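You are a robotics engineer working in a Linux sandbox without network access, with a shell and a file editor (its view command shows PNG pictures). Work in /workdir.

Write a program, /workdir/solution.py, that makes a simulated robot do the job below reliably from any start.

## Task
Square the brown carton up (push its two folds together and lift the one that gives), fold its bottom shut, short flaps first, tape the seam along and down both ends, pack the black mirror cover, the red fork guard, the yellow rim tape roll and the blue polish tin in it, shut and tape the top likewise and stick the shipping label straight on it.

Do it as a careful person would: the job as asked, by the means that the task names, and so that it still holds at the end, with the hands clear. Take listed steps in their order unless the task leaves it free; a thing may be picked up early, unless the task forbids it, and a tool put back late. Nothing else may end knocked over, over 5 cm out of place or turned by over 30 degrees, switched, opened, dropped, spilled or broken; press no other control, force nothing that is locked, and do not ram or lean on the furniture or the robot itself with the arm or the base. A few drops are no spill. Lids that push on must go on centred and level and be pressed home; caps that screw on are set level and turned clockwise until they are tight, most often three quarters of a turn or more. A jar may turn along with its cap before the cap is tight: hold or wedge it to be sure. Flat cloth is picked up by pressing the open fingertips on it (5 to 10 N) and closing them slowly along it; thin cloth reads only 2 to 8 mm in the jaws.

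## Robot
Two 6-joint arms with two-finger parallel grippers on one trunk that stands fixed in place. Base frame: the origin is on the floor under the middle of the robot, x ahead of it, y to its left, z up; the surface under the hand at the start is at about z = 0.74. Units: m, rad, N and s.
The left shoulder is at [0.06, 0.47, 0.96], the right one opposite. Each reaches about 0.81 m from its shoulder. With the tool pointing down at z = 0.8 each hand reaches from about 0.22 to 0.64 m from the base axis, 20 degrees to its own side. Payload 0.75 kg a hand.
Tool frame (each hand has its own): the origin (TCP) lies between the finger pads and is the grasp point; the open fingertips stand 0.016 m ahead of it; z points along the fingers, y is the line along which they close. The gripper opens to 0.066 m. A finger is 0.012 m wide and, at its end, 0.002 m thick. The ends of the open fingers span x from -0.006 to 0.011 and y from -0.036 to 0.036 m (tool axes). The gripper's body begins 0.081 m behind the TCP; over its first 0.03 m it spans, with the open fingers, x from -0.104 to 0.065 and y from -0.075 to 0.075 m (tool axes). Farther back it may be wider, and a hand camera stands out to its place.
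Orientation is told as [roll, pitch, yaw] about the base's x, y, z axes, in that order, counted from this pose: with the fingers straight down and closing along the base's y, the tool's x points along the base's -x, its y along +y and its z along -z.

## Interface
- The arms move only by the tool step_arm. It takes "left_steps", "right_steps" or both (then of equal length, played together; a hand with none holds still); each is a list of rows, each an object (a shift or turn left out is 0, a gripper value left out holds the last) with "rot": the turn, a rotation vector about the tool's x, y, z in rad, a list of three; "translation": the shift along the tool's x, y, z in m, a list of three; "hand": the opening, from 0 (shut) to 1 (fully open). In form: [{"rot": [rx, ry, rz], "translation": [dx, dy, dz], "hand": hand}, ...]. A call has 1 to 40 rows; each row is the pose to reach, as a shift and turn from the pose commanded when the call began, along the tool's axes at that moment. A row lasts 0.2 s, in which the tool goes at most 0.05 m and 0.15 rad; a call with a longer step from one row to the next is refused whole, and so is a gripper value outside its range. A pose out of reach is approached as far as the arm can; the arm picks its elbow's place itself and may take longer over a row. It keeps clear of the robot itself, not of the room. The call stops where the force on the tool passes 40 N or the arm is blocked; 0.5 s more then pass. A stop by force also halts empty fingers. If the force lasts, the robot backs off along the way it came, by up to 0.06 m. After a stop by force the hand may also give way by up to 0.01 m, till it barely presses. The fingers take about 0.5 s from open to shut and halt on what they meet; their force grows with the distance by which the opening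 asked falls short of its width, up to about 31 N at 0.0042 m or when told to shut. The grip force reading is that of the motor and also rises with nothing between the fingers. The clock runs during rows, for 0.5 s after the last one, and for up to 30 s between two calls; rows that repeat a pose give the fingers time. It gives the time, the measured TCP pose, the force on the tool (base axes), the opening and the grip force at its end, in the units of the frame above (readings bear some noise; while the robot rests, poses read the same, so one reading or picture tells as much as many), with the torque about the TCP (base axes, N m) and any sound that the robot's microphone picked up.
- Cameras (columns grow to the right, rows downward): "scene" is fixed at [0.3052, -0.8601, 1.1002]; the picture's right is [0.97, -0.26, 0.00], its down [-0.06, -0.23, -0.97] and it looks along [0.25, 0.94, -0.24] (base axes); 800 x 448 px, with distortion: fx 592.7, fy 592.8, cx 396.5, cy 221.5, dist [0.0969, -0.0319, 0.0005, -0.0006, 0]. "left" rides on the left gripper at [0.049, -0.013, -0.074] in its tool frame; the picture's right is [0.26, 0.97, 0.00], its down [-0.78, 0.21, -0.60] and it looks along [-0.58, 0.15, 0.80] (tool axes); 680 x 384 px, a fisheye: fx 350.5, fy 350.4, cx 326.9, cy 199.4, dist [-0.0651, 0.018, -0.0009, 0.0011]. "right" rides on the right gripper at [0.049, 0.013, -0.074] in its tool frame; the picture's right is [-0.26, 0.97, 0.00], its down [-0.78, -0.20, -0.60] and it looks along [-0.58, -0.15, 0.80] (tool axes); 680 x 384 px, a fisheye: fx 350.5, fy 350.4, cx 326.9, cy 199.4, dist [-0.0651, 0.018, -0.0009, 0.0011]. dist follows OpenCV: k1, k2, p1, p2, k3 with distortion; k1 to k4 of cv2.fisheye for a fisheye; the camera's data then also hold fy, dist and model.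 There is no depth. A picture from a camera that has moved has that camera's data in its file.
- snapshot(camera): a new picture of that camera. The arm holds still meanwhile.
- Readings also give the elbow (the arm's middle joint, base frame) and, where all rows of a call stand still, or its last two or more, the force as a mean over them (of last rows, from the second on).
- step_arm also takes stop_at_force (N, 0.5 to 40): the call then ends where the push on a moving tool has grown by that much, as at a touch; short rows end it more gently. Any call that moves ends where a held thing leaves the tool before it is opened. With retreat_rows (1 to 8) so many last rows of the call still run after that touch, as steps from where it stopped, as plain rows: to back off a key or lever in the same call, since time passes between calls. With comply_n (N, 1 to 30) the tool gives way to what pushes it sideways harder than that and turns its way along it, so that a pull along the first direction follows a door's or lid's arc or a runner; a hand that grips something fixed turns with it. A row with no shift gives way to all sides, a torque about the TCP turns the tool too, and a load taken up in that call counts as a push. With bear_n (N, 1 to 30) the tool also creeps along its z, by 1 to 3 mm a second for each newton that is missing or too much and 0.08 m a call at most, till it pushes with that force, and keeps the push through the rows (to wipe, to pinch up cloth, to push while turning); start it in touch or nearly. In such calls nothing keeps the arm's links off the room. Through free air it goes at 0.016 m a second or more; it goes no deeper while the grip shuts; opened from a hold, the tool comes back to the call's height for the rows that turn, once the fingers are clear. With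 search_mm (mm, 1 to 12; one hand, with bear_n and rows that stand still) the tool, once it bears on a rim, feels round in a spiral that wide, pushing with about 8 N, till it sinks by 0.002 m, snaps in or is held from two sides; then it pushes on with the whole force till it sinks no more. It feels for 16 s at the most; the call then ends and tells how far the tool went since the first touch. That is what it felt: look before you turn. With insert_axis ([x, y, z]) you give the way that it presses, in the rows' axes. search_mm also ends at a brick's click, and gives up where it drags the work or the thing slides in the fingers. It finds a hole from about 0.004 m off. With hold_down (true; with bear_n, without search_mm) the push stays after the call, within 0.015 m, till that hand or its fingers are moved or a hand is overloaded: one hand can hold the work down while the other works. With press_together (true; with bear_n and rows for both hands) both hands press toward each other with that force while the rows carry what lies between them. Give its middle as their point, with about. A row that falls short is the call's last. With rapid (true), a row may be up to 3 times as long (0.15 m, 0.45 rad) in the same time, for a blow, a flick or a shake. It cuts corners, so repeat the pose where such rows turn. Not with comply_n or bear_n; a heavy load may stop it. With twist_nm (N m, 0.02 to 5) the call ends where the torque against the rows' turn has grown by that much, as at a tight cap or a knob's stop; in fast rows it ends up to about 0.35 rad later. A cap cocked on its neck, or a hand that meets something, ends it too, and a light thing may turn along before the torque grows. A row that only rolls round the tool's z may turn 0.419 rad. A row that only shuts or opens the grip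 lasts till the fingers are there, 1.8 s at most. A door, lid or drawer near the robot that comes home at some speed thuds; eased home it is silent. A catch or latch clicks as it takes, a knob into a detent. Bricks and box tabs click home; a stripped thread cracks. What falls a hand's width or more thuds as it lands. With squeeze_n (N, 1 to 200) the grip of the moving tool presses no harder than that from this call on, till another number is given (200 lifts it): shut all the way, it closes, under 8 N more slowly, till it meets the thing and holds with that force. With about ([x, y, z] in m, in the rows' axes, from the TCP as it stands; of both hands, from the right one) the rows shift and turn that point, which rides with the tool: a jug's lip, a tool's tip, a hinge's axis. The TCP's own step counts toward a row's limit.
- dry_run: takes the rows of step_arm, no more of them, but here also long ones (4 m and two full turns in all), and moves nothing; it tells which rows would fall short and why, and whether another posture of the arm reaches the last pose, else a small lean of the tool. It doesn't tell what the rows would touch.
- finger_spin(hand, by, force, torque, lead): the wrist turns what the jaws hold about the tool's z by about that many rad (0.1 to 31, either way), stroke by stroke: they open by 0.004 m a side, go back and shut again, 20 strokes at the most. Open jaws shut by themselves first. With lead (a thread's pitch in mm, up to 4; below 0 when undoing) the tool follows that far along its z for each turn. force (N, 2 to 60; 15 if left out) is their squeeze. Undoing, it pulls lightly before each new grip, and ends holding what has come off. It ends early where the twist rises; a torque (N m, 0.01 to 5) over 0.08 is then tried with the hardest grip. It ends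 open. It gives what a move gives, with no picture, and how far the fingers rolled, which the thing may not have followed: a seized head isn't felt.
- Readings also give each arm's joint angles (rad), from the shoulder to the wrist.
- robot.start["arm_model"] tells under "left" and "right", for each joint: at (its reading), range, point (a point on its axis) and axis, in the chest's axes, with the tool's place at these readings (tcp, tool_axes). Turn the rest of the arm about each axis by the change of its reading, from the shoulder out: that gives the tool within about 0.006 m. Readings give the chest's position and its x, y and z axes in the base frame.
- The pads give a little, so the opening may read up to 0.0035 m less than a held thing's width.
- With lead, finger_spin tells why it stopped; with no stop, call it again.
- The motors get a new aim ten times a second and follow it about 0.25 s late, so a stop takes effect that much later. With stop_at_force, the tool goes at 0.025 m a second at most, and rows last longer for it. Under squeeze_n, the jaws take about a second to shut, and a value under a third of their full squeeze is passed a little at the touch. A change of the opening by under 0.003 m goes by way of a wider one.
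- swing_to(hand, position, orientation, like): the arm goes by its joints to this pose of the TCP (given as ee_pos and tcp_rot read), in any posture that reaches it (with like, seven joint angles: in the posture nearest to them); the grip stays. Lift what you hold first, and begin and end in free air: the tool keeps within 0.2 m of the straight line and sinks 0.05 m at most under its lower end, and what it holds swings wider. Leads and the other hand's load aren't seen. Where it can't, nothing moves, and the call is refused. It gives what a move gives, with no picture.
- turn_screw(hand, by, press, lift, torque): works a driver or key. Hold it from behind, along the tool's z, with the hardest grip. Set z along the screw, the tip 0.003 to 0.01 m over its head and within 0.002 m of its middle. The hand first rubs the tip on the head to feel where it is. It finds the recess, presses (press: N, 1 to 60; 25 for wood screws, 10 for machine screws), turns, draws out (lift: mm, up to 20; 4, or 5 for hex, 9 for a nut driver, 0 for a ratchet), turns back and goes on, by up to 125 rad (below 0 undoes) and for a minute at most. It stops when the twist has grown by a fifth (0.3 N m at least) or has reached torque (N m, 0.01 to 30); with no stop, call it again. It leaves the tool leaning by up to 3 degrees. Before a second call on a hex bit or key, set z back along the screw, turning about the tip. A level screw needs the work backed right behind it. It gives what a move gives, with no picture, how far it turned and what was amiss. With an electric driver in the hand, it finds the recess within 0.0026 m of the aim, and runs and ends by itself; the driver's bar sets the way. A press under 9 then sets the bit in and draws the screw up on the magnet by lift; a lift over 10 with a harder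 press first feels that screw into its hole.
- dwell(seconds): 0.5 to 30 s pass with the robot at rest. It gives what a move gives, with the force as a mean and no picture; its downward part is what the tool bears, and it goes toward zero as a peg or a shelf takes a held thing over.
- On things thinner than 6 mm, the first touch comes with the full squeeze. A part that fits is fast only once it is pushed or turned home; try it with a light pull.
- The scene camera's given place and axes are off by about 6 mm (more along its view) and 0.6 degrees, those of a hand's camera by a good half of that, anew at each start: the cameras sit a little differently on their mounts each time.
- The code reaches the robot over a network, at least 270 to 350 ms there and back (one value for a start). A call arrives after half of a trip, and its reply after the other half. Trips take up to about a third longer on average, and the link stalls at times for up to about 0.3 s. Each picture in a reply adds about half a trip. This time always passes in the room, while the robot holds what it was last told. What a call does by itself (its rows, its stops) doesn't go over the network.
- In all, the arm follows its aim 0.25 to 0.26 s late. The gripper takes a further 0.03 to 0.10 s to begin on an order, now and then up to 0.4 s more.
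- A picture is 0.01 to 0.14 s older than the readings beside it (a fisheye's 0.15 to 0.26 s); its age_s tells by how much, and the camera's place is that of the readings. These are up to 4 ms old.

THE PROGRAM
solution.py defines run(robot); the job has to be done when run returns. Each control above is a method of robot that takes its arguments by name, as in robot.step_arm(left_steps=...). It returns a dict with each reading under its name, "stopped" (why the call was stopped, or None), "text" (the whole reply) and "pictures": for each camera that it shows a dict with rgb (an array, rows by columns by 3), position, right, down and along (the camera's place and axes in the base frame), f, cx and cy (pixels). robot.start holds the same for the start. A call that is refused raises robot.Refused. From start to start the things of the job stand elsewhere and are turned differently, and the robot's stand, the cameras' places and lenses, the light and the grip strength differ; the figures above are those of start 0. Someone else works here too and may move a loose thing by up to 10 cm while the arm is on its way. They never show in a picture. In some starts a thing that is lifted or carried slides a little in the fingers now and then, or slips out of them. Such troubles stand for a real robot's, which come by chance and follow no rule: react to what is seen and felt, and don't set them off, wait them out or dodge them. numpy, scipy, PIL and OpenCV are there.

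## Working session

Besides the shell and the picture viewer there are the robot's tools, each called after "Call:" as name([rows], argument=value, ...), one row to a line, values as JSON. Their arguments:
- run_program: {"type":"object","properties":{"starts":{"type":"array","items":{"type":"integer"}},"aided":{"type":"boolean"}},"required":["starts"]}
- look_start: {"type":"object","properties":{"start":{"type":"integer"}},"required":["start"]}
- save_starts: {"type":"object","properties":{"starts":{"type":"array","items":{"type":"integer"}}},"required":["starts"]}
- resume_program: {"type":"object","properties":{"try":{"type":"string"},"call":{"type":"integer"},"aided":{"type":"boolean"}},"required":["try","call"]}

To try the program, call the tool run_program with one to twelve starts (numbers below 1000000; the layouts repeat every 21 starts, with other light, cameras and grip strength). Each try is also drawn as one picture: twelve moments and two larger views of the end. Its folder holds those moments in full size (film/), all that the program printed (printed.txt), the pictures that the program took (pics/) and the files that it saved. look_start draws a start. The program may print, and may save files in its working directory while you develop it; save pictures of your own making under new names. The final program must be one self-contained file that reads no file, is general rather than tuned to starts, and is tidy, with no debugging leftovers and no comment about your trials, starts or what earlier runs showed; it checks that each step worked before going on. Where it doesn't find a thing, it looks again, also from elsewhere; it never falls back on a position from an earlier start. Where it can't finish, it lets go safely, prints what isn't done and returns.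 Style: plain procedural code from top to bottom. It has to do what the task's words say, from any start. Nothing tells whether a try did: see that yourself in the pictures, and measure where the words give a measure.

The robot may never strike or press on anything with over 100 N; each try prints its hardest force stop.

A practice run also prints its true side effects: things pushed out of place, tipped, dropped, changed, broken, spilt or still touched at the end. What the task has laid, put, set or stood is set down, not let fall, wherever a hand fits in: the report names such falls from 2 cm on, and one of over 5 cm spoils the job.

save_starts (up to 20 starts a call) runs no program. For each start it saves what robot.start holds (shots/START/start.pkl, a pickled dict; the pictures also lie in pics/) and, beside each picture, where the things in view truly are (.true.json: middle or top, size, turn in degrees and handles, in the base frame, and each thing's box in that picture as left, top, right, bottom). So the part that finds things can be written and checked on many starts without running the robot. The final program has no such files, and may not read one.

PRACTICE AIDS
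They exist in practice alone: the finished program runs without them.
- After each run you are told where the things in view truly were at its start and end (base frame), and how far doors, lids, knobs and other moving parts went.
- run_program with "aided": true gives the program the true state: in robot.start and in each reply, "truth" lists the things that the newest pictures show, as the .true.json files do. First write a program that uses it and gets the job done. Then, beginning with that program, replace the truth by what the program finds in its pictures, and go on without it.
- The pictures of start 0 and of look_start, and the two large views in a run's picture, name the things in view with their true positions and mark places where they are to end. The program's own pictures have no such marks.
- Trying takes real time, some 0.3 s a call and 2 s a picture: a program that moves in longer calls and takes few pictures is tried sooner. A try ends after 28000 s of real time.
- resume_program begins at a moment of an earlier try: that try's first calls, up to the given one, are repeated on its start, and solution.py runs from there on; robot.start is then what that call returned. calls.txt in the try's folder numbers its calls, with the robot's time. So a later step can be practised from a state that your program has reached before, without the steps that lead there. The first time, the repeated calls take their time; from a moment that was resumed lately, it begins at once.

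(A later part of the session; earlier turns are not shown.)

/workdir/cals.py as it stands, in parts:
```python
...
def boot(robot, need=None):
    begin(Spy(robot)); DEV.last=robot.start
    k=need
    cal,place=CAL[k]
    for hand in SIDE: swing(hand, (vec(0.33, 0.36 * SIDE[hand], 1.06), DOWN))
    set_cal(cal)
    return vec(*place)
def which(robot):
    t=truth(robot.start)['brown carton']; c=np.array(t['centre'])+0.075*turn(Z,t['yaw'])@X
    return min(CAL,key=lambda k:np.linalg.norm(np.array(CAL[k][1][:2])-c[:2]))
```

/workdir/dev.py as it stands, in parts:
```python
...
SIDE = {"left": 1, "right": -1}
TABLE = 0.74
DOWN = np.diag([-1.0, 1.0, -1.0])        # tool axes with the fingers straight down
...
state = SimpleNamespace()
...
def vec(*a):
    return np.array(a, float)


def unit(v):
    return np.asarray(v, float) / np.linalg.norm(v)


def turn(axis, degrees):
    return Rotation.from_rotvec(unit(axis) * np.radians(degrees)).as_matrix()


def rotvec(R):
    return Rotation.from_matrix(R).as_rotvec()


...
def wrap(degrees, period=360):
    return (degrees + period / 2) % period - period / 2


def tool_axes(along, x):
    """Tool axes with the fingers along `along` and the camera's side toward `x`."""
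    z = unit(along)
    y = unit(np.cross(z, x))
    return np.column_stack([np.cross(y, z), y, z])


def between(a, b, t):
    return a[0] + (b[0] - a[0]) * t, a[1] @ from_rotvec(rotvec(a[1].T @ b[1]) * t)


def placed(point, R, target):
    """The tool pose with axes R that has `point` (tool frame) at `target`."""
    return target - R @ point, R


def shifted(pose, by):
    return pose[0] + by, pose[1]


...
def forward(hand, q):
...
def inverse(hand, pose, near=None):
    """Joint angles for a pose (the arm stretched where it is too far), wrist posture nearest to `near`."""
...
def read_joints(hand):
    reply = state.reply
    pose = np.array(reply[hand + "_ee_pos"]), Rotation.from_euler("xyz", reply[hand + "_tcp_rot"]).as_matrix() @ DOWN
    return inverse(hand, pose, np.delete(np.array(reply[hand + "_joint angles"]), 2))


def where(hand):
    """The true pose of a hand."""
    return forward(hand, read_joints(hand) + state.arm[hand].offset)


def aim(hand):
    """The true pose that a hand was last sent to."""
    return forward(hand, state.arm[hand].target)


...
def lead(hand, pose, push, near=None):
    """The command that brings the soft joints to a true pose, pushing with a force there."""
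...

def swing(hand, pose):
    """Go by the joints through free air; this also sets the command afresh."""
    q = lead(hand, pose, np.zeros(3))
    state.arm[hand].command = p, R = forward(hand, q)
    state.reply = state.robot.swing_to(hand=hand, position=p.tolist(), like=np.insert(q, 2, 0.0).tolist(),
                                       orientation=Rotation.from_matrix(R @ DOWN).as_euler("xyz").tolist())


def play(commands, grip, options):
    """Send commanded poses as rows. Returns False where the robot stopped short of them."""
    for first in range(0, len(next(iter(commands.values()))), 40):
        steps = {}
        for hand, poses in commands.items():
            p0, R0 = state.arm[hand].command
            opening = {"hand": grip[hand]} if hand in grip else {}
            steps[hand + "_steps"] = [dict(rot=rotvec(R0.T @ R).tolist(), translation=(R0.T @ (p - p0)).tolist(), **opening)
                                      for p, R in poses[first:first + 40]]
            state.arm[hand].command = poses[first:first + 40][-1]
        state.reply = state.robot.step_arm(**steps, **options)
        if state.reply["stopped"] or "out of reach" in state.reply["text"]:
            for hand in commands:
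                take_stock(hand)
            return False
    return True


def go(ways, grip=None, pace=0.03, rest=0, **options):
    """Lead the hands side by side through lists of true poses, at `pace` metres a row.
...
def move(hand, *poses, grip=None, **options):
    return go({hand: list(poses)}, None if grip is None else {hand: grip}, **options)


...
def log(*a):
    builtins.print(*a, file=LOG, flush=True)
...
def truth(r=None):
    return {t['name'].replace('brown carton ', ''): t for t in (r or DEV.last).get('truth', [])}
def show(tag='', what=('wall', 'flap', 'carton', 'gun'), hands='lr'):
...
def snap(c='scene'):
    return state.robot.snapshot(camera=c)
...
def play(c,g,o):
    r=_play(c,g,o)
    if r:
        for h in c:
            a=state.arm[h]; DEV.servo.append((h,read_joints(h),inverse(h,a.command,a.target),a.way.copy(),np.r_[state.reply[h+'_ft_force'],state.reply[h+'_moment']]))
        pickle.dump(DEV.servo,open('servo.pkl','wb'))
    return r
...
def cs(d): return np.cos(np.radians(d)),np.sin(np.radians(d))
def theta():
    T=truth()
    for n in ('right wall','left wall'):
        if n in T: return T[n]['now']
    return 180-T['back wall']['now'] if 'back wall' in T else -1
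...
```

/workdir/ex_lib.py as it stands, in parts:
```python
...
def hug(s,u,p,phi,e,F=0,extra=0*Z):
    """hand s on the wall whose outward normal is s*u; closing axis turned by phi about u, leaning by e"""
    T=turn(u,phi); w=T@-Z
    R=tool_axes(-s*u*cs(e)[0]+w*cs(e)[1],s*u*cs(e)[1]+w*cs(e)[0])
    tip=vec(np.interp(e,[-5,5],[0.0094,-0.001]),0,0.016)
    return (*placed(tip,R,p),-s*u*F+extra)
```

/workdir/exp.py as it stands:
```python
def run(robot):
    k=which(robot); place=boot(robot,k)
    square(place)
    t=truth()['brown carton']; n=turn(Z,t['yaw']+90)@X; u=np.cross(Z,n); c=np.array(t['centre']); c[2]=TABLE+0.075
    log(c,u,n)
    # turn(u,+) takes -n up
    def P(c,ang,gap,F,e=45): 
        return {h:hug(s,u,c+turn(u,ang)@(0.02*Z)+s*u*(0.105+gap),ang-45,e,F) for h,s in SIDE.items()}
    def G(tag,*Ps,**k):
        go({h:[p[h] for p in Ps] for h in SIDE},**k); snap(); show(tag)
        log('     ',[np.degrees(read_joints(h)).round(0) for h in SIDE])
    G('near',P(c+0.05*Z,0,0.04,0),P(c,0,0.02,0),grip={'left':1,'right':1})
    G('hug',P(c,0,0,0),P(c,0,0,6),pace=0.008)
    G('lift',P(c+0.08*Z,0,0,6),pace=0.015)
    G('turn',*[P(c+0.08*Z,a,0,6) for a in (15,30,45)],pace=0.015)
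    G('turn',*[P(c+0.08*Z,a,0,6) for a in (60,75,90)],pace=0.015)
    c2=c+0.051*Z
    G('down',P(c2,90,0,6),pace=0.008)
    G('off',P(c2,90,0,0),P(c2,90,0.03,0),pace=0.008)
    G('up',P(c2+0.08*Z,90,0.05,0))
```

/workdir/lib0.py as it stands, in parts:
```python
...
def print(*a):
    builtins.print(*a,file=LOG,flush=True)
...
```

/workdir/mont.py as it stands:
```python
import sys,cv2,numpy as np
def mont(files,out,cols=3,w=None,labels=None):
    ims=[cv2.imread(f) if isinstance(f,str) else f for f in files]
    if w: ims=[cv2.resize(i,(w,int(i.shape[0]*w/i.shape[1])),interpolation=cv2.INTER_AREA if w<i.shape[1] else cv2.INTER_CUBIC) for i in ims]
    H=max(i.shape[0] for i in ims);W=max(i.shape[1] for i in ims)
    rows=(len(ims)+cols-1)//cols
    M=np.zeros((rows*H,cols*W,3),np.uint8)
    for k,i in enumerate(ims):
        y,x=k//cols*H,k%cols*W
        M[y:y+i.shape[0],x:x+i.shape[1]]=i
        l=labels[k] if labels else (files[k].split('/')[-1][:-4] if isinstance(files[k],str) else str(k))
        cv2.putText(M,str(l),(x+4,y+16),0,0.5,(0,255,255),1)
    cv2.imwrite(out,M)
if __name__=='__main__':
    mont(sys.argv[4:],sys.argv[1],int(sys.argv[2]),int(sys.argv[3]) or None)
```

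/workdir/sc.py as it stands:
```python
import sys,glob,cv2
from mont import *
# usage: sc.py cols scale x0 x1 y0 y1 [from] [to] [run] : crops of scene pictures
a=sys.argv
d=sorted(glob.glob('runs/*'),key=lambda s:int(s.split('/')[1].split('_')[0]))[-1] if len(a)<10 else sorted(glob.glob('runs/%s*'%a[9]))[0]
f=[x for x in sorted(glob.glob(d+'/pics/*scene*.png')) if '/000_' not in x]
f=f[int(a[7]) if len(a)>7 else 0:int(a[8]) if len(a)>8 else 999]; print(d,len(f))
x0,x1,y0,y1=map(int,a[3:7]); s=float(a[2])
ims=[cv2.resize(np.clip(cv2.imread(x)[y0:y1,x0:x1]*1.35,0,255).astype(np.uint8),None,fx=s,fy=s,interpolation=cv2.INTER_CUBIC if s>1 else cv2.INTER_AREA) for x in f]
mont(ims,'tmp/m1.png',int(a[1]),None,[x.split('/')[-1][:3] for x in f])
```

```bash
cd /workdir; python3 - <<'E'
s=open('src/a_base.py').read()
old=s[s.index('def swing(hand, pose):'):s.index('def play(')]
new='''def joint_path(hand, poses, flipped):
    """Joint angles along a list of poses, begun with the wrist bent one way or the other."""
    q = inverse(hand, poses[0][:2])
    if flipped:
        q = wrap(q * vec(1, 1, 1, 1, -1, 1) + vec(0, 0, 0, np.pi, 0, np.pi), 2 * np.pi)
    path = [q]
    for a, b in zip(poses, poses[1:]):
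        parts = 1 + int(np.linalg.norm(rotvec(a[1].T @ b[1])) / 0.2 + np.linalg.norm(b[0] - a[0]) / 0.06)
        for t in np.linspace(0, 1, parts + 1)[1:]:
            path.append(inverse(hand, between(a, b, t), path[-1]))
    return path


def room(hand, poses):
    """The least room that the joints have along a list of poses, and the posture to begin it in."""
    paths = [joint_path(hand, poses, flipped) for flipped in (False, True)]
    return max(((min(0.3, *map(joint_room, path)), path[0]) for path in paths), key=lambda found: found[0])


def swing(hand, *poses):
    """Go by the joints through free air to the first pose, in a posture that suits the others; this sets the command afresh."""
    q = lead(hand, poses[0][:2], np.zeros(3), room(hand, poses)[1])
    state.arm[hand].command = p, R = forward(hand, q)
    state.reply = state.robot.swing_to(hand=hand, position=p.tolist(), like=np.insert(q, 2, 0.0).tolist(),
                                       orientation=Rotation.from_matrix(R @ DOWN).as_euler("xyz").tolist())


'''
s=s.replace(old,new); open('src/a_base.py','w').write(s)
s=open('ex_lib.py').read()
s=s.replace("s*u*cs(e)[1]+w*cs(e)[0])","-s*u*cs(e)[1]-w*cs(e)[0])").replace("[0.0094,-0.001]","[-0.001,0.0094]")
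open('ex_lib.py','w').write(s)
s=open('exp.py').read()
s=s.replace("    G('near'","    for h,s in SIDE.items(): move(h,shifted(aim(h),(1.0-aim(h)[0][2])*Z)); swing(h,P(c+0.16*Z,0,0.06,0)[h],*[P(c+0.08*Z,a,0,6)[h] for a in (0,30,60,90)])\n    G('near'")
open('exp.py','w').write(s)
E
./mk; python3 - <<'E'
from dev import *
exec(open('ex_lib.py').read())
u=Y;c=vec(0.4,-0.02,0.815)
for h,s in SIDE.items():
    P=[hug(s,u,c+0.16*Z+s*u*0.165,-45,45)]+[hug(s,u,c+s*u*0.105,-45,45)]+[hug(s,u,c+0.08*Z+s*u*0.105,ang-45,45) for ang in (0,30,60,90)]
    for f in (0,1): print(h,f,np.degrees(joint_path(h,P,f)).round(0)[::2])
    print(room(h,P))
E
```

```text
left 0 [[ 35.  -1. 129. 109.  18.   5.]
 [ 41.  19. 129. 155.  29. -40.]
 [ 44.  23. 126. 160.  29. -43.]
 [ 41.  15. 122. 123.  18.   0.]
 [ 37.  18. 112.  71.  29.  62.]
 [ 33.  23. 102.  58.  48.  86.]
 [ 29.  31.  91.  57.  66. 101.]
 [ 27.  40.  80.  60.  82. 114.]]
left 1 [[  35.   -1.  129.  -71.  -18. -175.]
 [  41.   19.  129.  -25.  -29. -220.]
 [  44.   23.  126.  -20.  -29. -223.]
 [  41.   15.  122.  -57.  -18. -180.]
 [  37.   18.  112. -109.  -29. -118.]
 [  33.   23.  102. -122.  -48.  -94.]
 [  29.   31.   91. -123.  -66.  -79.]
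 [  27.   40.   80. -120.  -82.  -66.]]
(np.float64(0.14729900457972978), array([ 0.611, -0.026,  2.254,  1.907,  0.315,  0.086]))
right 0 [[ 28.  -5. 133. 103.  24.   7.]
 [ 35.  16. 134. 148.  33. -37.]
 [ 38.  20. 132. 153.  33. -40.]
 [ 36.  12. 127. 119.  22.   0.]
 [ 32.  14. 118.  73.  32.  56.]
 [ 28.  20. 107.  59.  50.  81.]
 [ 25.  28.  96.  56.  68.  97.]
 [ 23.  37.  86.  58.  83. 110.]]
right 1 [[  28.   -5.  133.  -77.  -24. -173.]
 [  35.   16.  134.  -32.  -33. -217.]
 [  38.   20.  132.  -27.  -33. -220.]
 [  36.   12.  127.  -61.  -22. -180.]
 [  32.   14.  118. -107.  -32. -124.]
 [  28.   20.  107. -121.  -50.  -99.]
 [  25.   28.   96. -124.  -68.  -83.]
 [  23.   37.   86. -122.  -83.  -70.]]
(np.float64(0.254445061672941), array([ 0.488, -0.088,  2.328,  1.79 ,  0.411,  0.13 ]))
```

Call:
run_program(starts=[3], aided=true)

```text
start 3: the program ran to its end; ended at 53 s after 33 calls; force stops 0; side effects: none; picture: runs/019_start3/film.png
truly, at the start (base frame, m): brown carton middle [0.38, 0.145, 0.742], turned -90.0 degrees; black mirror cover middle [0.309, 0.455, 0.755], turned -99.0 degrees; brown carton inside top [0.335, 0.145, 0.818], turned -90.0 degrees; red fork guard middle [0.476, 0.427, 0.753], turned 81.0 degrees; yellow rim tape roll middle [0.571, 0.298, 0.75], turned 113.0 degrees; blue polish tin middle [0.444, 0.308, 0.754], turned 96.0 degrees; shipping label middle [0.535, -0.185, 0.815], turned -90.0 degrees; brown carton back bottom flap middle [0.291, -0.005, 0.751], turned to 0.0 degrees (shut 90.0, open 0.0); brown carton right bottom flap middle [0.295, -0.035, 0.744], turned to -0.0 degrees (shut 90.0, open 0.0); brown carton back wall middle [0.38, -0.005, 0.751], turned to 178.0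 degrees (shut 90.0, open 0.0); brown carton right wall middle [0.38, -0.035, 0.744], turned to 2.0 degrees (shut 90.0, open 0.0); brown carton front bottom flap middle [0.291, 0.145, 0.742], turned to 0.0 degrees (shut 90.0, open 0.0); brown carton left bottom flap middle [0.295, 0.175, 0.748], turned to 0.0 degrees (shut 90.0, open 0.0); brown carton back top flap middle [0.469, -0.005, 0.751], turned to 0.0 degrees (shut 90.0, open 0.0); brown carton right top flap middle [0.465, -0.035, 0.744], turned to -0.0 degrees (shut 90.0, open 0.0); brown carton left wall middle [0.38, 0.175, 0.748], turned to 2.0 degrees (shut 90.0, open 0.0)
truly, at the end (base frame, m): brown carton middle [0.351, 0.095, 0.742], turned -82.0 degrees; black mirror cover middle [0.309, 0.455, 0.755], turned -99.0 degrees; brown carton inside top [0.307, 0.089, 0.818], turned -82.0 degrees; red fork guard middle [0.476, 0.427, 0.753], turned 81.0 degrees; yellow rim tape roll middle [0.571, 0.298, 0.75], turned 113.0 degrees; blue polish tin middle [0.444, 0.308, 0.754], turned 96.0 degrees; shipping label middle [0.535, -0.185, 0.815], turned -90.0 degrees; brown carton back wall middle [0.37, -0.038, 0.811], turned to 154.4 degrees (shut 90.0, open 0.0); brown carton left top flap middle [0.429, 0.145, 0.778], turned to 0.0 degrees (shut 90.0, open 0.0); brown carton right wall middle [0.376, -0.077, 0.774], turned to 25.6 degrees (shut 90.0, open 0.0); brown carton back top flap middle [0.458, -0.026, 0.811], turned to -1.3 degrees (shut 90.0, open 0.0); brown carton left wall middle [0.345, 0.133, 0.778], turned to 25.6 degrees (shut 90.0, open 0.0); brown carton right top flap middle [0.46, -0.064, 0.775], turned to 1.1 degrees (shut 90.0, open 0.0); brown carton back bottom flap middle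 [0.282, -0.051, 0.811], turned to 0.1 degrees (shut 90.0, open 0.0); brown carton right bottom flap middle [0.292, -0.088, 0.775], turned to 0.8 degrees (shut 90.0, open 0.0); red tape gun middle [0.364, -0.271, 0.769], turned 10.0 degrees
truly, parts that move: brown carton back bottom flap turns from 90 (shut) to 0 (open) degrees: 0 at the start, 0 to 0.1 on the way, 0.1 at the end; brown carton right bottom flap turns from 90 (shut) to 0 (open) degrees: -0 at the start, -0 to 0.8 on the way, 0.8 at the end; brown carton back wall turns from 90 (shut) to 0 (open) degrees: 178 at the start, 75.1 to 178 on the way, 154.4 at the end; brown carton right wall turns from 90 (shut) to 0 (open) degrees: 2 at the start, 2 to 104.9 on the way, 25.6 at the end; brown carton front bottom flap turns from 90 (shut) to 0 (open) degrees: 0 at the start, 0 to 0 on the way, 0 at the end; brown carton left bottom flap turns from 90 (shut) to 0 (open) degrees: 0 at the start, -0.5 to 0 on the way, -0.5 at the end; brown carton back top flap turns from 90 (shut) to 0 (open) degrees: 0 at the start, -2.4 to 0.1 on the way, -1.3 at the end; brown carton right top flap turns from 90 (shut) to 0 (open) degrees: -0 at the start, -0 to 1.2 on the way, 1.1 at the end
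```

```bash
cd /workdir; ./lg; python3 sc.py 4 1.0 100 570 100 420
```

```text
/workdir/runs/019_start3
#4 down L e[-3  2  0] F[-6  4 17] w49 R e[-2 -1 -1] F[-2 -2  2] w50 | 
#7 arc30 L e[0 1 0] F[0 8 0] w50 R e[ 0 -1 -3] F[  1 -11  -1] w50 | carton [0.384, 0.136, 0.744] y-90 t1, RW 29
#9 arc80 L e[-1 -2  2] F[-3  5  2] w50 R e[0 3 2] F[-3 -7  3] w50 | carton [0.383, 0.034, 0.752] y-90 t6, RW 88
#11 arc93 L e[-1 -3  2] F[-3  5  2] w50 R e[-3  4  1] F[-4 -7  2] w50 | carton [0.382, 0.007, 0.758] y-91 t9, RW 104
#13 free L e[ 0  1 -3] F[ 3 -1 -4] w50 R e[-1  1 -4] F[-1  1 -4] w50 | carton [0.378, 0.035, 0.742] y-89 t0, RW 48
[0.378 0.035 0.815] [-0.017  1.     0.   ] [1.    0.017 0.   ]
#19 near L e[0 0 2] F[-2  2  2] w66 R e[2 0 4] F[-3 -4  3] w66 | BTF -2, carton [0.351, 0.087, 0.746] y-80 t3, RTF 1, RW 22
      [array([ 37.,  20., 141., 157.,  40., -44.]), array([ 44.,  24., 130., 163.,  37., -48.])]
#21 hug L e[ -5 -13   5] F[-1  1  0] w66 R e[-9 13  7] F[-2 -2  0] w66 | BTF -1, carton [0.351, 0.095, 0.742] y-82 t0, RTF 1, RW 25
      [array([ 42.,  21., 137., 159.,  39., -45.]), array([ 48.,  25., 126., 166.,  35., -50.])]
#23 lift L e[ -7 -12   5] F[ 0  0 -3] w66 R e[-10  13   5] F[ 0  0 -4] w66 | BTF -1, carton [0.351, 0.095, 0.742] y-82 t0, RTF 1, RW 25
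      [array([ 42.,   5., 136., 147.,  23., -29.]), array([ 48.,  12., 125., 156.,  22., -39.])]
#25 turn L e[ -8 -11   2] F[-4  3  0] w66 R e[-11  12   3] F[-5 -2  0] w66 | BTF -1, carton [0.351, 0.095, 0.742] y-82 t0, RTF 1, RW 25
      [array([ 30.,  14., 113.,  61.,  44.,  79.]), array([ 37.,  21., 103.,  58.,  46.,  84.])]
#27 turn L e[ -8 -12   1] F[-5  2  1] w66 R e[-11  14   3] F[-6 -3  1] w66 | BTF -1, carton [0.351, 0.095, 0.742] y-82 t0, RTF 1, RW 25
      [array([ 24.,  35.,  90.,  59.,  81., 110.]), array([ 30.,  42.,  77.,  60.,  83., 114.])]
#29 down L e[ -8 -12   2] F[1 0 2] w66 R e[-11  13   3] F[2 1 2] w66 | BTF -1, carton [0.351, 0.095, 0.742] y-82 t0, RTF 1, RW 25
      [array([ 23.,  38.,  90.,  60.,  79., 107.]), array([ 30.,  44.,  78.,  61.,  82., 111.])]
#31 off L e[-1  1 -5] F[ 5 -2 -2] w66 R e[-1  0 -5] F[ 6  3 -2] w66 | BTF -1, carton [0.351, 0.095, 0.742] y-82 t0, RTF 1, RW 25
      [array([ 18.,  38.,  93.,  57.,  81., 104.]), array([ 25.,  43.,  82.,  59.,  83., 108.])]
#33 up L e[ 0  0 -4] F[-1 -1 -3] w66 R e[ 0  1 -5] F[ 0  0 -3] w66 | BTF -1, carton [0.351, 0.095, 0.742] y-82 t0, gun [0.364, -0.271, 0.769] y10 t0, RTF 1, RW 25
      [array([ 16.,  28.,  93.,  55.,  88., 112.]), array([ 23.,  34.,  82.,  57.,  90., 115.])]
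runs/019_start3 12
```

View /workdir/tmp/m1.png

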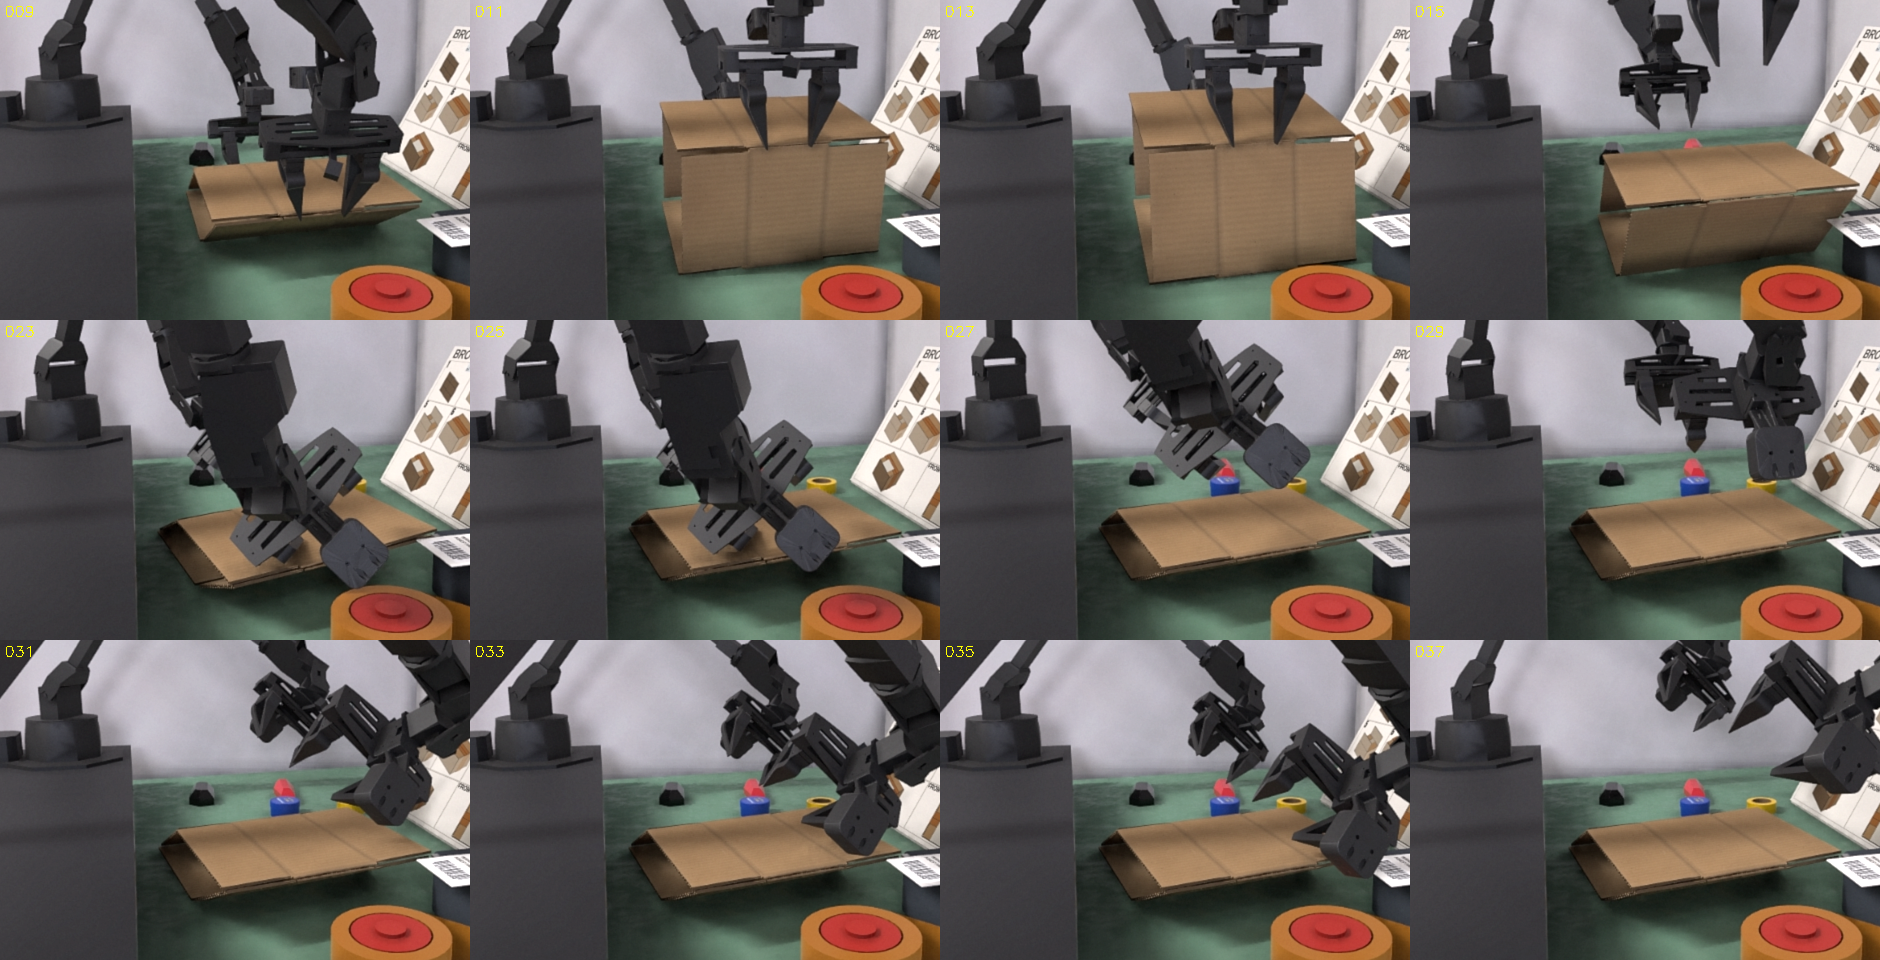

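```bash
cd /workdir; cat > exp.py <<'E'
def run(robot):
    k=which(robot); place=boot(robot,k)
    c=vec(place[0],place[1],TABLE); u=turn(Z,place[2])@X; n=turn(Z,-90)@u
    A=c+0.179*u; C=c-0.179*u
    def H(s,p,el,F=0*Z): return (*placed(vec(-0.001,0,0.016),tool_axes(-s*u*cs(el)[0]-Z*cs(el)[1],s*u),p),F)
    a0=A+0.005*u+0.004*Z; c0=C+0.005*u+0.0075*Z
    go({'left':[H(1,a0+0.12*Z,67),H(1,a0+0.02*Z,67)],'right':[H(-1,c0-0.015*u+0.12*Z,62),H(-1,c0-0.015*u+0.02*Z,62)]},{'left':0.75,'right':0.75})
    go({'left':[H(1,a0,67,-2*Z)],'right':[H(-1,c0-0.015*u,62)]},pace=0.008); show('down',())
    go({'left':[H(1,a0,67,-2*Z),H(1,a0,67,-6*u-2*Z)],'right':[H(-1,c0,62),H(-1,c0,62,6*u)]},pace=0.008)
    def st(t,load=1):
        B=c0-0.0075*Z+u*(0.15*max(cs(t)[0],0)+0.01*cs(t)[1])
        a=B+0.21*u+Z*np.interp(t,[15,30,70,105],[0.004,0.007,0.011,0.04]); k=B+0.15*(-cs(t)[0]*u+cs(t)[1]*Z)+0.002*Z
        F=unit(k-a)*min(16,4/cs(t)[1])*load
        return H(1,a,np.interp(t,[20,70,105],[67,48,25]),F-Z*np.interp(t,[10,30],[1,0])),H(-1,k,np.interp(t,[10,20,40,60,80,105],[62,66,76,83,89,92]),-F)
    def both(*ts,load=1):
        P=[st(t,load) for t in ts]
        go({'left':[p[0] for p in P],'right':[p[1] for p in P]},pace=0.012,rest=1); snap(); show('arc'+str(ts[-1]),('wall','carton'))
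    both(8,15,20,30)
    both(40,50,60)
    # hands onto the walls, left low, right high
    t=truth()['brown carton']; B=np.array(t['centre'])-0.105*u; B[2]=TABLE
    def G(tag,L,R,**k):
        go({'left':L,'right':R},rest=1,**k); snap(); show(tag,('wall','carton'))
    th=theta()
    def L(h,t,gap=0,el=35): return H(1,B+(0.21+gap-h/np.tan(np.radians(t)))*u+h*Z,el)
    def R(h,t,gap=0,el=45): return H(-1,B+(-gap-h/np.tan(np.radians(t)))*u+h*Z,el)
    move('left',L(0.015,th,0.01,48),L(0.04,90,0.003)); snap(); show('left up',('wall','carton'))
    G('right down',[L(0.04,90)],[R(0.115,th,0.003,60)],pace=0.008)
    for top in (80,90,100,110,120):
        G('to %d'%top,[L(0.04,top)],[R(0.115,top)],pace=0.006)
        for back in (10,20,30):
            G('   back %d'%(top-back),[L(0.04,top)],[R(0.115,top-back)],pace=0.004)
    robot.dwell(seconds=20); snap(); show('dwell',('wall','carton'))
E
./mk
```

```text
(no output)
```

Call:
run_program(starts=[3], aided=true)

```text
start 3: the program ran to its end; ended at 109 s after 55 calls; force stops 0; side effects: carton left is still touched; carton right is still touched; picture: runs/020_start3/film.png
truly, at the start (base frame, m): brown carton middle [0.38, 0.145, 0.742], turned -90.0 degrees; black mirror cover middle [0.309, 0.455, 0.755], turned -99.0 degrees; brown carton inside top [0.335, 0.145, 0.818], turned -90.0 degrees; red fork guard middle [0.476, 0.427, 0.753], turned 81.0 degrees; yellow rim tape roll middle [0.571, 0.298, 0.75], turned 113.0 degrees; blue polish tin middle [0.444, 0.308, 0.754], turned 96.0 degrees; shipping label middle [0.535, -0.185, 0.815], turned -90.0 degrees; brown carton back bottom flap middle [0.291, -0.005, 0.751], turned to 0.0 degrees (shut 90.0, open 0.0);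 brown carton right bottom flap middle [0.295, -0.035, 0.744], turned to -0.0 degrees (shut 90.0, open 0.0); brown carton back wall middle [0.38, -0.005, 0.751], turned to 178.0 degrees (shut 90.0, open 0.0); brown carton right wall middle [0.38, -0.035, 0.744], turned to 2.0 degrees (shut 90.0, open 0.0); brown carton front bottom flap middle [0.291, 0.145, 0.742], turned to 0.0 degrees (shut 90.0, open 0.0); brown carton left bottom flap middle [0.295, 0.175, 0.748], turned to 0.0 degrees (shut 90.0, open 0.0); brown carton back top flap middle [0.469, -0.005, 0.751], turned to 0.0 degrees (shut 90.0, open 0.0); brown carton right top flap middle [0.465, -0.035, 0.744], turned to -0.0 degrees (shut 90.0, open 0.0); brown carton left wall middle [0.38, 0.175, 0.748], turned to 2.0 degrees (shut 90.0, open 0.0)
truly, at the end (base frame, m): brown carton middle [0.38, 0.123, 0.764], turned -91.0 degrees; black mirror cover middle [0.309, 0.455, 0.755], turned -99.0 degrees; brown carton inside top [0.336, 0.141, 0.839], turned -91.0 degrees; red fork guard middle [0.476, 0.427, 0.753], turned 81.0 degrees; blue polish tin middle [0.444, 0.308, 0.754], turned 96.0 degrees; shipping label middle [0.535, -0.185, 0.815], turned -90.0 degrees; brown carton right wall middle [0.379, -0.018, 0.853], turned to 47.3 degrees (shut 90.0, open 0.0); brown carton left wall middle [0.381, 0.19, 0.809], turned to 47.3 degrees (shut 90.0, open 0.0); brown carton right top flap middle [0.464, -0.019, 0.853], turned to 0.1 degrees (shut 90.0, open 0.0); brown carton right bottom flap middle [0.294, -0.017, 0.853], turned to 0.0 degrees (shut 90.0, open 0.0); brown carton left bottom flap middle [0.296, 0.191, 0.809], turned to 0.0 degrees (shut 90.0, open 0.0); brown carton left top flap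 middle [0.466, 0.189, 0.809], turned to 0.0 degrees (shut 90.0, open 0.0); brown carton back wall middle [0.379, 0.049, 0.898], turned to 132.7 degrees (shut 90.0, open 0.0); brown carton back top flap middle [0.468, 0.048, 0.898], turned to 0.0 degrees (shut 90.0, open 0.0); brown carton back bottom flap middle [0.29, 0.05, 0.898], turned to 0.0 degrees (shut 90.0, open 0.0); brown carton front bottom flap middle [0.291, 0.124, 0.764], turned to 0.1 degrees (shut 90.0, open 0.0)
truly, parts that move: brown carton back bottom flap turns from 90 (shut) to 0 (open) degrees: 0 at the start, 0 to 0 on the way, 0 at the end; brown carton right bottom flap turns from 90 (shut) to 0 (open) degrees: -0 at the start, -0 to -0 on the way, 0 at the end; brown carton back wall turns from 90 (shut) to 0 (open) degrees: 178 at the start, 85.8 to 178 on the way, 132.7 at the end; brown carton right wall turns from 90 (shut) to 0 (open) degrees: 2 at the start, 2 to 94.2 on the way, 47.3 at the end; brown carton front bottom flap turns from 90 (shut) to 0 (open) degrees: 0 at the start, 0 to 0.1 on the way, 0.1 at the end; brown carton left bottom flap turns from 90 (shut) to 0 (open) degrees: 0 at the start, 0 to 0 on the way, 0 at the end; brown carton back top flap turns from 90 (shut) to 0 (open) degrees: 0 at the start, 0 to 0 on the way, 0 at the end; brown carton right top flap turns from 90 (shut) to 0 (open) degrees: -0 at the start, -0 to 0.1 on the way, 0.1 at the end
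```

```bash
cd /workdir; ./lg
```

```text
/workdir/runs/020_start3
#4 down L e[-3  2  0] F[-7  4 14] w49 R e[-4 -2 -2] F[-3 -3  2] w50 | 
#7 arc30 L e[ 0  1 -1] F[ 1 10  0] w50 R e[ 1 -2 -4] F[  0 -12  -1] w50 | carton [0.383, 0.136, 0.744] y-90 t1, RW 29
#9 arc60 L e[0 0 0] F[-4  8  1] w50 R e[1 0 1] F[-4 -9  5] w50 | carton [0.383, 0.083, 0.746] y-90 t2, RW 62
#11 left up L e[-1  4 -3] F[1 2 1] w50 R e[-1  1  0] F[-3 -7  1] w50 | carton [0.383, 0.087, 0.759] y-91 t9, RW 68
#13 right down L e[ 1  8 -5] F[-4 11  3] w50 R e[ 1  0 18] F[-4 -9 18] w51 | carton [0.385, 0.088, 0.758] y-90 t9, RW 70
#15 to 80 L e[ 4 16 -6] F[-6 14  4] w50 R e[ 3 11 37] F[-5 -5 25] w51 | carton [0.388, 0.087, 0.758] y-91 t9, RW 92
#17    back 70 L e[ 6 15 -5] F[-4 13  3] w50 R e[ 4  9 32] F[-2 -5 22] w51 | carton [0.39, 0.086, 0.758] y-91 t9, RW 83
#19    back 60 L e[ 6 14 -5] F[-4 11  2] w50 R e[ 6  0 18] F[-2 -7 15] w51 | carton [0.391, 0.086, 0.759] y-91 t9, RW 69
#21    back 50 L e[ 3  6 -4] F[-3  5  1] w50 R e[ 3 -2 -1] F[ 4  1 -1] w50 | carton [0.388, 0.078, 0.759] y-90 t9, RW 57
#23 to 90 L e[-1  4 -5] F[ 2  0 -3] w50 R e[ 3 -2  0] F[-4 -6  0] w50 | carton [0.385, 0.081, 0.769] y-90 t4, RW 93
#25    back 80 L e[-1  4 -4] F[ 2  0 -4] w50 R e[ 0 -1 -4] F[ 5  4 -3] w50 | carton [0.385, 0.082, 0.786] y-90 t6, RW 61
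#27    back 70 L e[-1  3 -4] F[ 2  0 -3] w50 R e[ 0  0 -4] F[ 4  4 -3] w50 | carton [0.377, 0.095, 0.75] y-88 t5, RW 56
#29    back 60 L e[-1  3 -4] F[ 2  0 -2] w50 R e[ 0  1 -3] F[ 4  3 -2] w50 | carton [0.376, 0.098, 0.742] y-89 t0, RW 54
#31 to 100 L e[ 1  2 -1] F[ 3  0 -3] w50 R e[ 2 -2 -1] F[-5 -5  1] w50 | carton [0.378, 0.106, 0.782] y-90 t23, RW 43
#33    back 90 L e[ 0  2 -1] F[ 3  0 -3] w50 R e[-1  0 -4] F[ 5  5 -2] w50 | carton [0.377, 0.106, 0.772] y-91 t17, RW 45
#35    back 80 L e[ 0  2 -1] F[ 2 -1 -3] w50 R e[ 0 -1 -4] F[ 4  4 -2] w50 | carton [0.377, 0.106, 0.763] y-91 t12, RW 47
#37    back 70 L e[ 0  2 -1] F[ 3 -1 -2] w50 R e[ 0  0 -4] F[ 4  4 -2] w50 | carton [0.377, 0.109, 0.753] y-90 t6, RW 48
#39 to 110 L e[1 1 1] F[ 2  0 -1] w50 R e[ 2 -2  0] F[-4 -6  1] w50 | carton [0.379, 0.118, 0.79] y-90 t27, RW 38
#41    back 100 L e[1 1 1] F[ 2  0 -1] w50 R e[-1  0 -4] F[ 6  4 -3] w50 | carton [0.379, 0.114, 0.778] y-90 t20, RW 43
#43    back 90 L e[0 2 1] F[ 2  0 -1] w50 R e[ 0 -1 -5] F[ 5  4 -3] w50 | carton [0.379, 0.114, 0.768] y-90 t15, RW 46
#45    back 80 L e[0 1 1] F[ 2 -1 -1] w50 R e[ 0  0 -4] F[ 5  4 -3] w50 | carton [0.379, 0.115, 0.76] y-90 t10, RW 48
#47 to 120 L e[3 4 1] F[2 2 0] w50 R e[ 8 -6  2] F[-4 -9  4] w50 | carton [0.383, 0.131, 0.795] y-89 t31, RW 35
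#49    back 110 L e[2 4 1] F[2 0 0] w50 R e[-1  0 -6] F[ 5  5 -2] w50 | carton [0.381, 0.126, 0.783] y-90 t24, RW 41
#51    back 100 L e[1 3 1] F[ 3 -1 -2] w50 R e[ 0  0 -4] F[ 5  5 -3] w50 | carton [0.38, 0.124, 0.773] y-91 t18, RW 45
#53    back 90 L e[1 3 1] F[ 2  0 -1] w50 R e[-1  0 -4] F[ 5  5 -2] w50 | carton [0.38, 0.124, 0.765] y-91 t13, RW 47
#54 dwell L e[1 3 1] F[ 2  0 -1] w50 R e[-1  0 -4] F[ 5  5 -2] w50 | carton [0.38, 0.123, 0.764] y-91 t12, RW 47
```

```bash
cd /workdir; python3 sc.py 5 1.0 200 570 80 400 1 16
```

```text
runs/020_start3 15
```

View /workdir/tmp/m1.png

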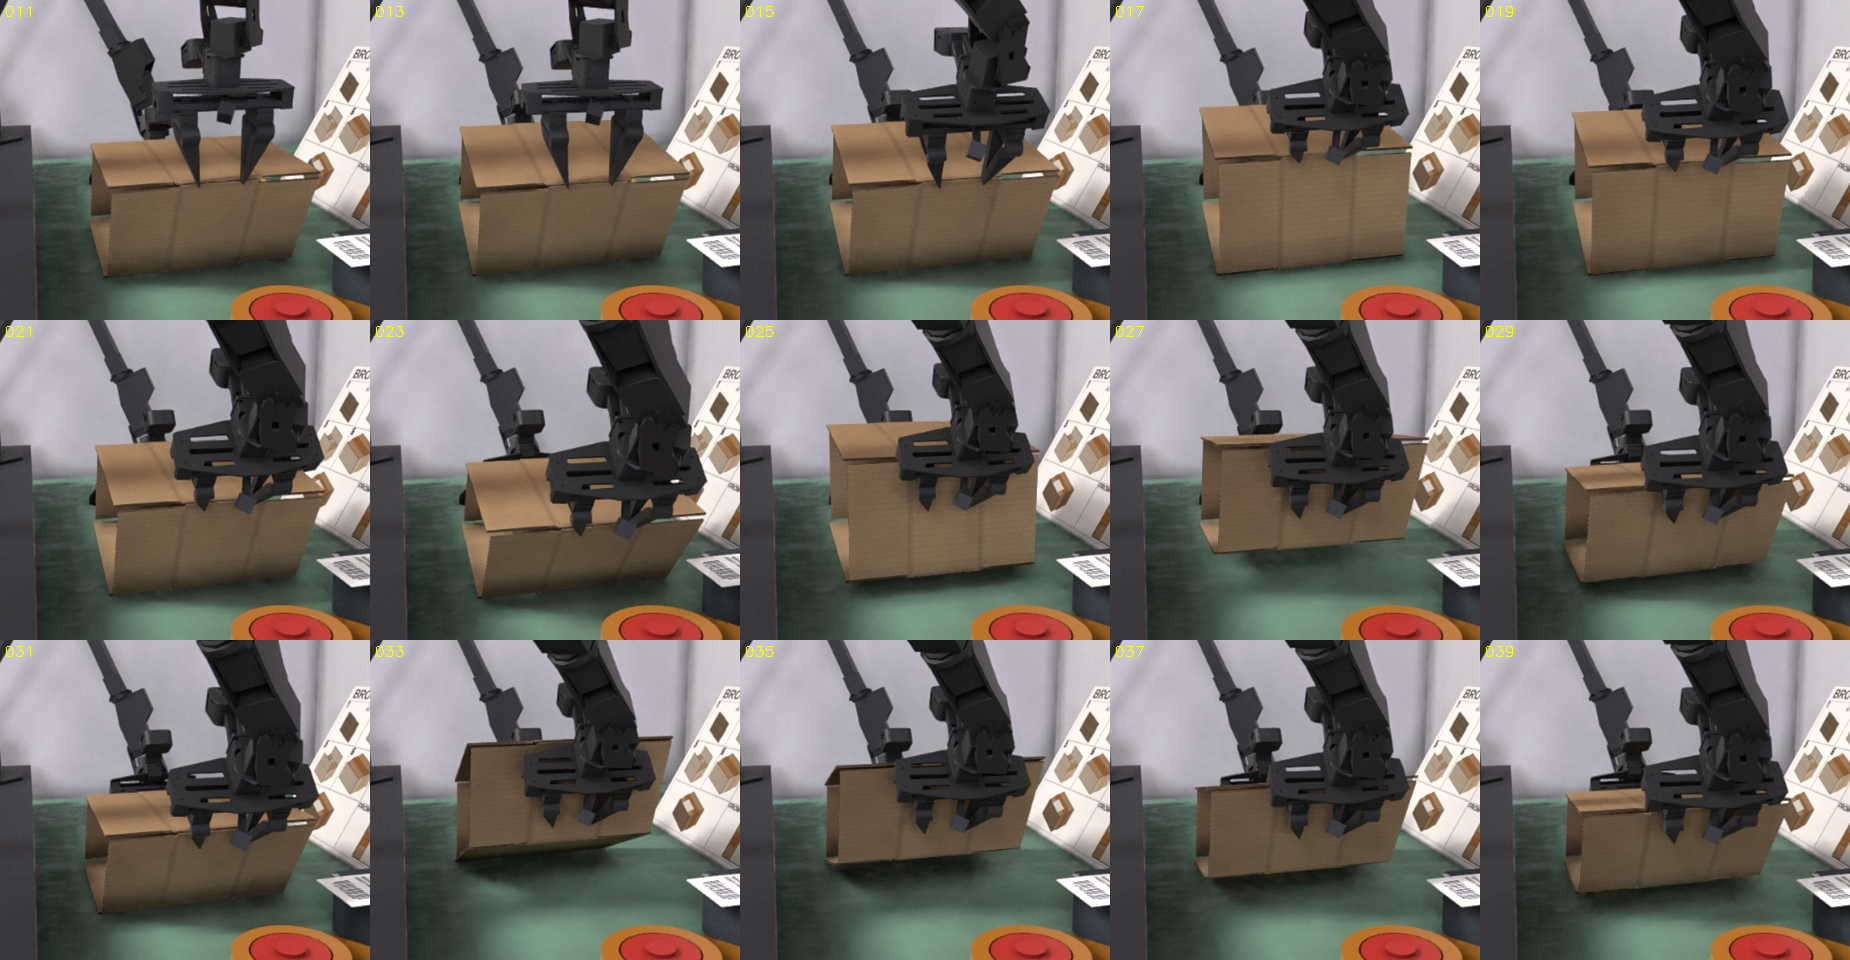

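```bash
cd /workdir
cat >> ex_lib.py <<'E'
def diag(t): return np.sqrt(0.21**2+0.15**2+2*0.21*0.15*cs(t)[0])
def diamond(M,line,t,flip,e,F):
    """line: unit vector from right fold to left fold"""
    w=turn(line,flip)@unit(np.cross(line,np.cross(line,Z)))
    return {h:(*placed(vec(-0.001,0,0.016),tool_axes(-s*line*cs(e)[0]+w*cs(e)[1],s*line*cs(e)[1]+w*cs(e)[0]),M+s*line*(diag(t)/2-0.003)),-s*line*F) for h,s in SIDE.items()}
def G(tag,*Ps,what=('wall','carton'),**k):
    go({h:[p[h] for p in Ps] for h in SIDE},**k); snap(); show(tag,what)
def tipgap():
    a,b=[where(h)[0]+where(h)[1]@vec(-0.001,0,0.016) for h in SIDE]; return np.linalg.norm(a-b)
def crack(place,shift=0.018):
    c=vec(place[0],place[1],TABLE); u=turn(Z,place[2])@X; n=turn(Z,-90)@u; c=c-shift*n
    A=c+0.179*u; C=c-0.179*u
    def H(s,p,el,F=0*Z): return (*placed(vec(-0.001,0,0.016),tool_axes(-s*u*cs(el)[0]-Z*cs(el)[1],s*u),p),F)
    a0=A+0.005*u+0.004*Z; c0=C+0.005*u+0.0075*Z
    go({'left':[H(1,a0+0.12*Z,67),H(1,a0+0.02*Z,67)],'right':[H(-1,c0-0.015*u+0.12*Z,62),H(-1,c0-0.015*u+0.02*Z,62)]},{'left':0.75,'right':0.75})
    go({'left':[H(1,a0,67,-2*Z)],'right':[H(-1,c0-0.015*u,62)]},pace=0.008); show('down',())
    go({'left':[H(1,a0,67,-2*Z),H(1,a0,67,-6*u-2*Z)],'right':[H(-1,c0,62),H(-1,c0,62,6*u)]},pace=0.008)
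    def st(t,load=1):
        B=c0-0.0075*Z+u*(0.15*max(cs(t)[0],0)+0.01*cs(t)[1])
        a=B+0.21*u+Z*np.interp(t,[15,30,70,105],[0.004,0.007,0.011,0.04]); k=B+0.15*(-cs(t)[0]*u+cs(t)[1]*Z)+0.002*Z
        F=unit(k-a)*min(16,4/cs(t)[1])*load
        return {'left':H(1,a,np.interp(t,[20,70,105],[67,48,25]),F-Z*np.interp(t,[10,30],[1,0])),'right':H(-1,k,np.interp(t,[10,20,40,60,80,105],[62,66,76,83,89,92]),-F)}
    G('arc30',*[st(t) for t in (8,15,20,30)],pace=0.012,rest=1); log('gap',tipgap(),diag(theta()))
    return c,u,n
E
cat > exp.py <<'E'
def run(robot):
    k=which(robot); place=boot(robot,k)
    c,u,n=crack(place)
    def S(tag,*Ps,**k):
        G(tag,*Ps,rest=1,**k); log('      gap %.0f model %.0f'%(tipgap()*1e3,diag(theta())*1e3),[np.degrees(read_joints(h)).round(0) for h in SIDE])
    M=c+0.08*Z
    S('level',diamond(M,u,45,0,55,6),pace=0.012)
    M=vec(0.36,0.03,0.74+0.2)
    S('lift',diamond(M,u,60,0,35,6),pace=0.015)
    S('flip',*[diamond(M,u,60+a/3,a,35-a/6,5) for a in (15,30,45,60,75,90)],pace=0.015)
    M=vec(0.36,0.03,0.74+0.146)
    S('down',diamond(M,u,90,90,20,4),pace=0.012)
    for top in (100,120,140):
        S('to %d'%top,diamond(M,u,top,90,20,4),pace=0.008)
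        for back in (10,20,30,40,50):
            S('   back %d'%(top-back),diamond(M,u,top-back,90,20,1),pace=0.008)
E
./mk; python3 - <<'E'
from dev import *
exec(open('ex_lib.py').read())
u=Y
for h,s in SIDE.items():
    P=[diamond(vec(0.36,0.07,0.75),u,0,0,65,6),diamond(vec(0.36,0.07,0.82),u,45,0,55,6),diamond(vec(0.36,0.03,0.94),u,60,0,35,6)]+[diamond(vec(0.36,0.03,0.94),u,60+a/3,a,35-a/6,5) for a in (15,30,45,60,75,90)]+[diamond(vec(0.36,0.03,0.886),u,t,90,20,4) for t in (90,140)]
    P=[p[h] for p in P]
    for f in (0,1): print(h,f,np.degrees(joint_path(h,P,f)).round(0)[::4])
    print(room(h,P))
E
```

```text
left 0 [[  24.   25.  126.   53.   29. -113.]
 [  20.   12.  127.   61.   44. -117.]
 [  19.    8.  121.   70.   60. -111.]
 [  16.   19.  113.   72.   76.  -89.]
 [  16.   28.  110.   79.   87.  -69.]
 [  17.   41.  110.   87.   92.  -61.]]
left 1 [[  24.   25.  126. -127.  -29.   67.]
 [  20.   12.  127. -119.  -44.   63.]
 [  19.    8.  121. -110.  -60.   69.]
 [  16.   19.  113. -108.  -76.   91.]
 [  16.   28.  110. -101.  -87.  111.]
 [  17.   41.  110.  -93.  -92.  119.]]
(0.3, array([ 0.412,  0.436,  2.195,  0.919,  0.509, -1.975]))
right 0 [[  42.   33.  107.   42.   28.  -83.]
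 [  37.   20.  113.   61.   36. -100.]
 [  28.   12.  116.   73.   53. -106.]
 [  25.   22.  108.   76.   71.  -85.]
 [  24.   31.  105.   85.   82.  -66.]
 [  25.   43.  104.   94.   88.  -57.]]
right 1 [[  42.   33.  107. -138.  -28.   97.]
 [  37.   20.  113. -119.  -36.   80.]
 [  28.   12.  116. -107.  -53.   74.]
 [  25.   22.  108. -104.  -71.   95.]
 [  24.   31.  105.  -95.  -82.  114.]
 [  25.   43.  104.  -86.  -88.  123.]]
(0.3, array([ 0.735,  0.583,  1.875,  0.727,  0.491, -1.452]))
```

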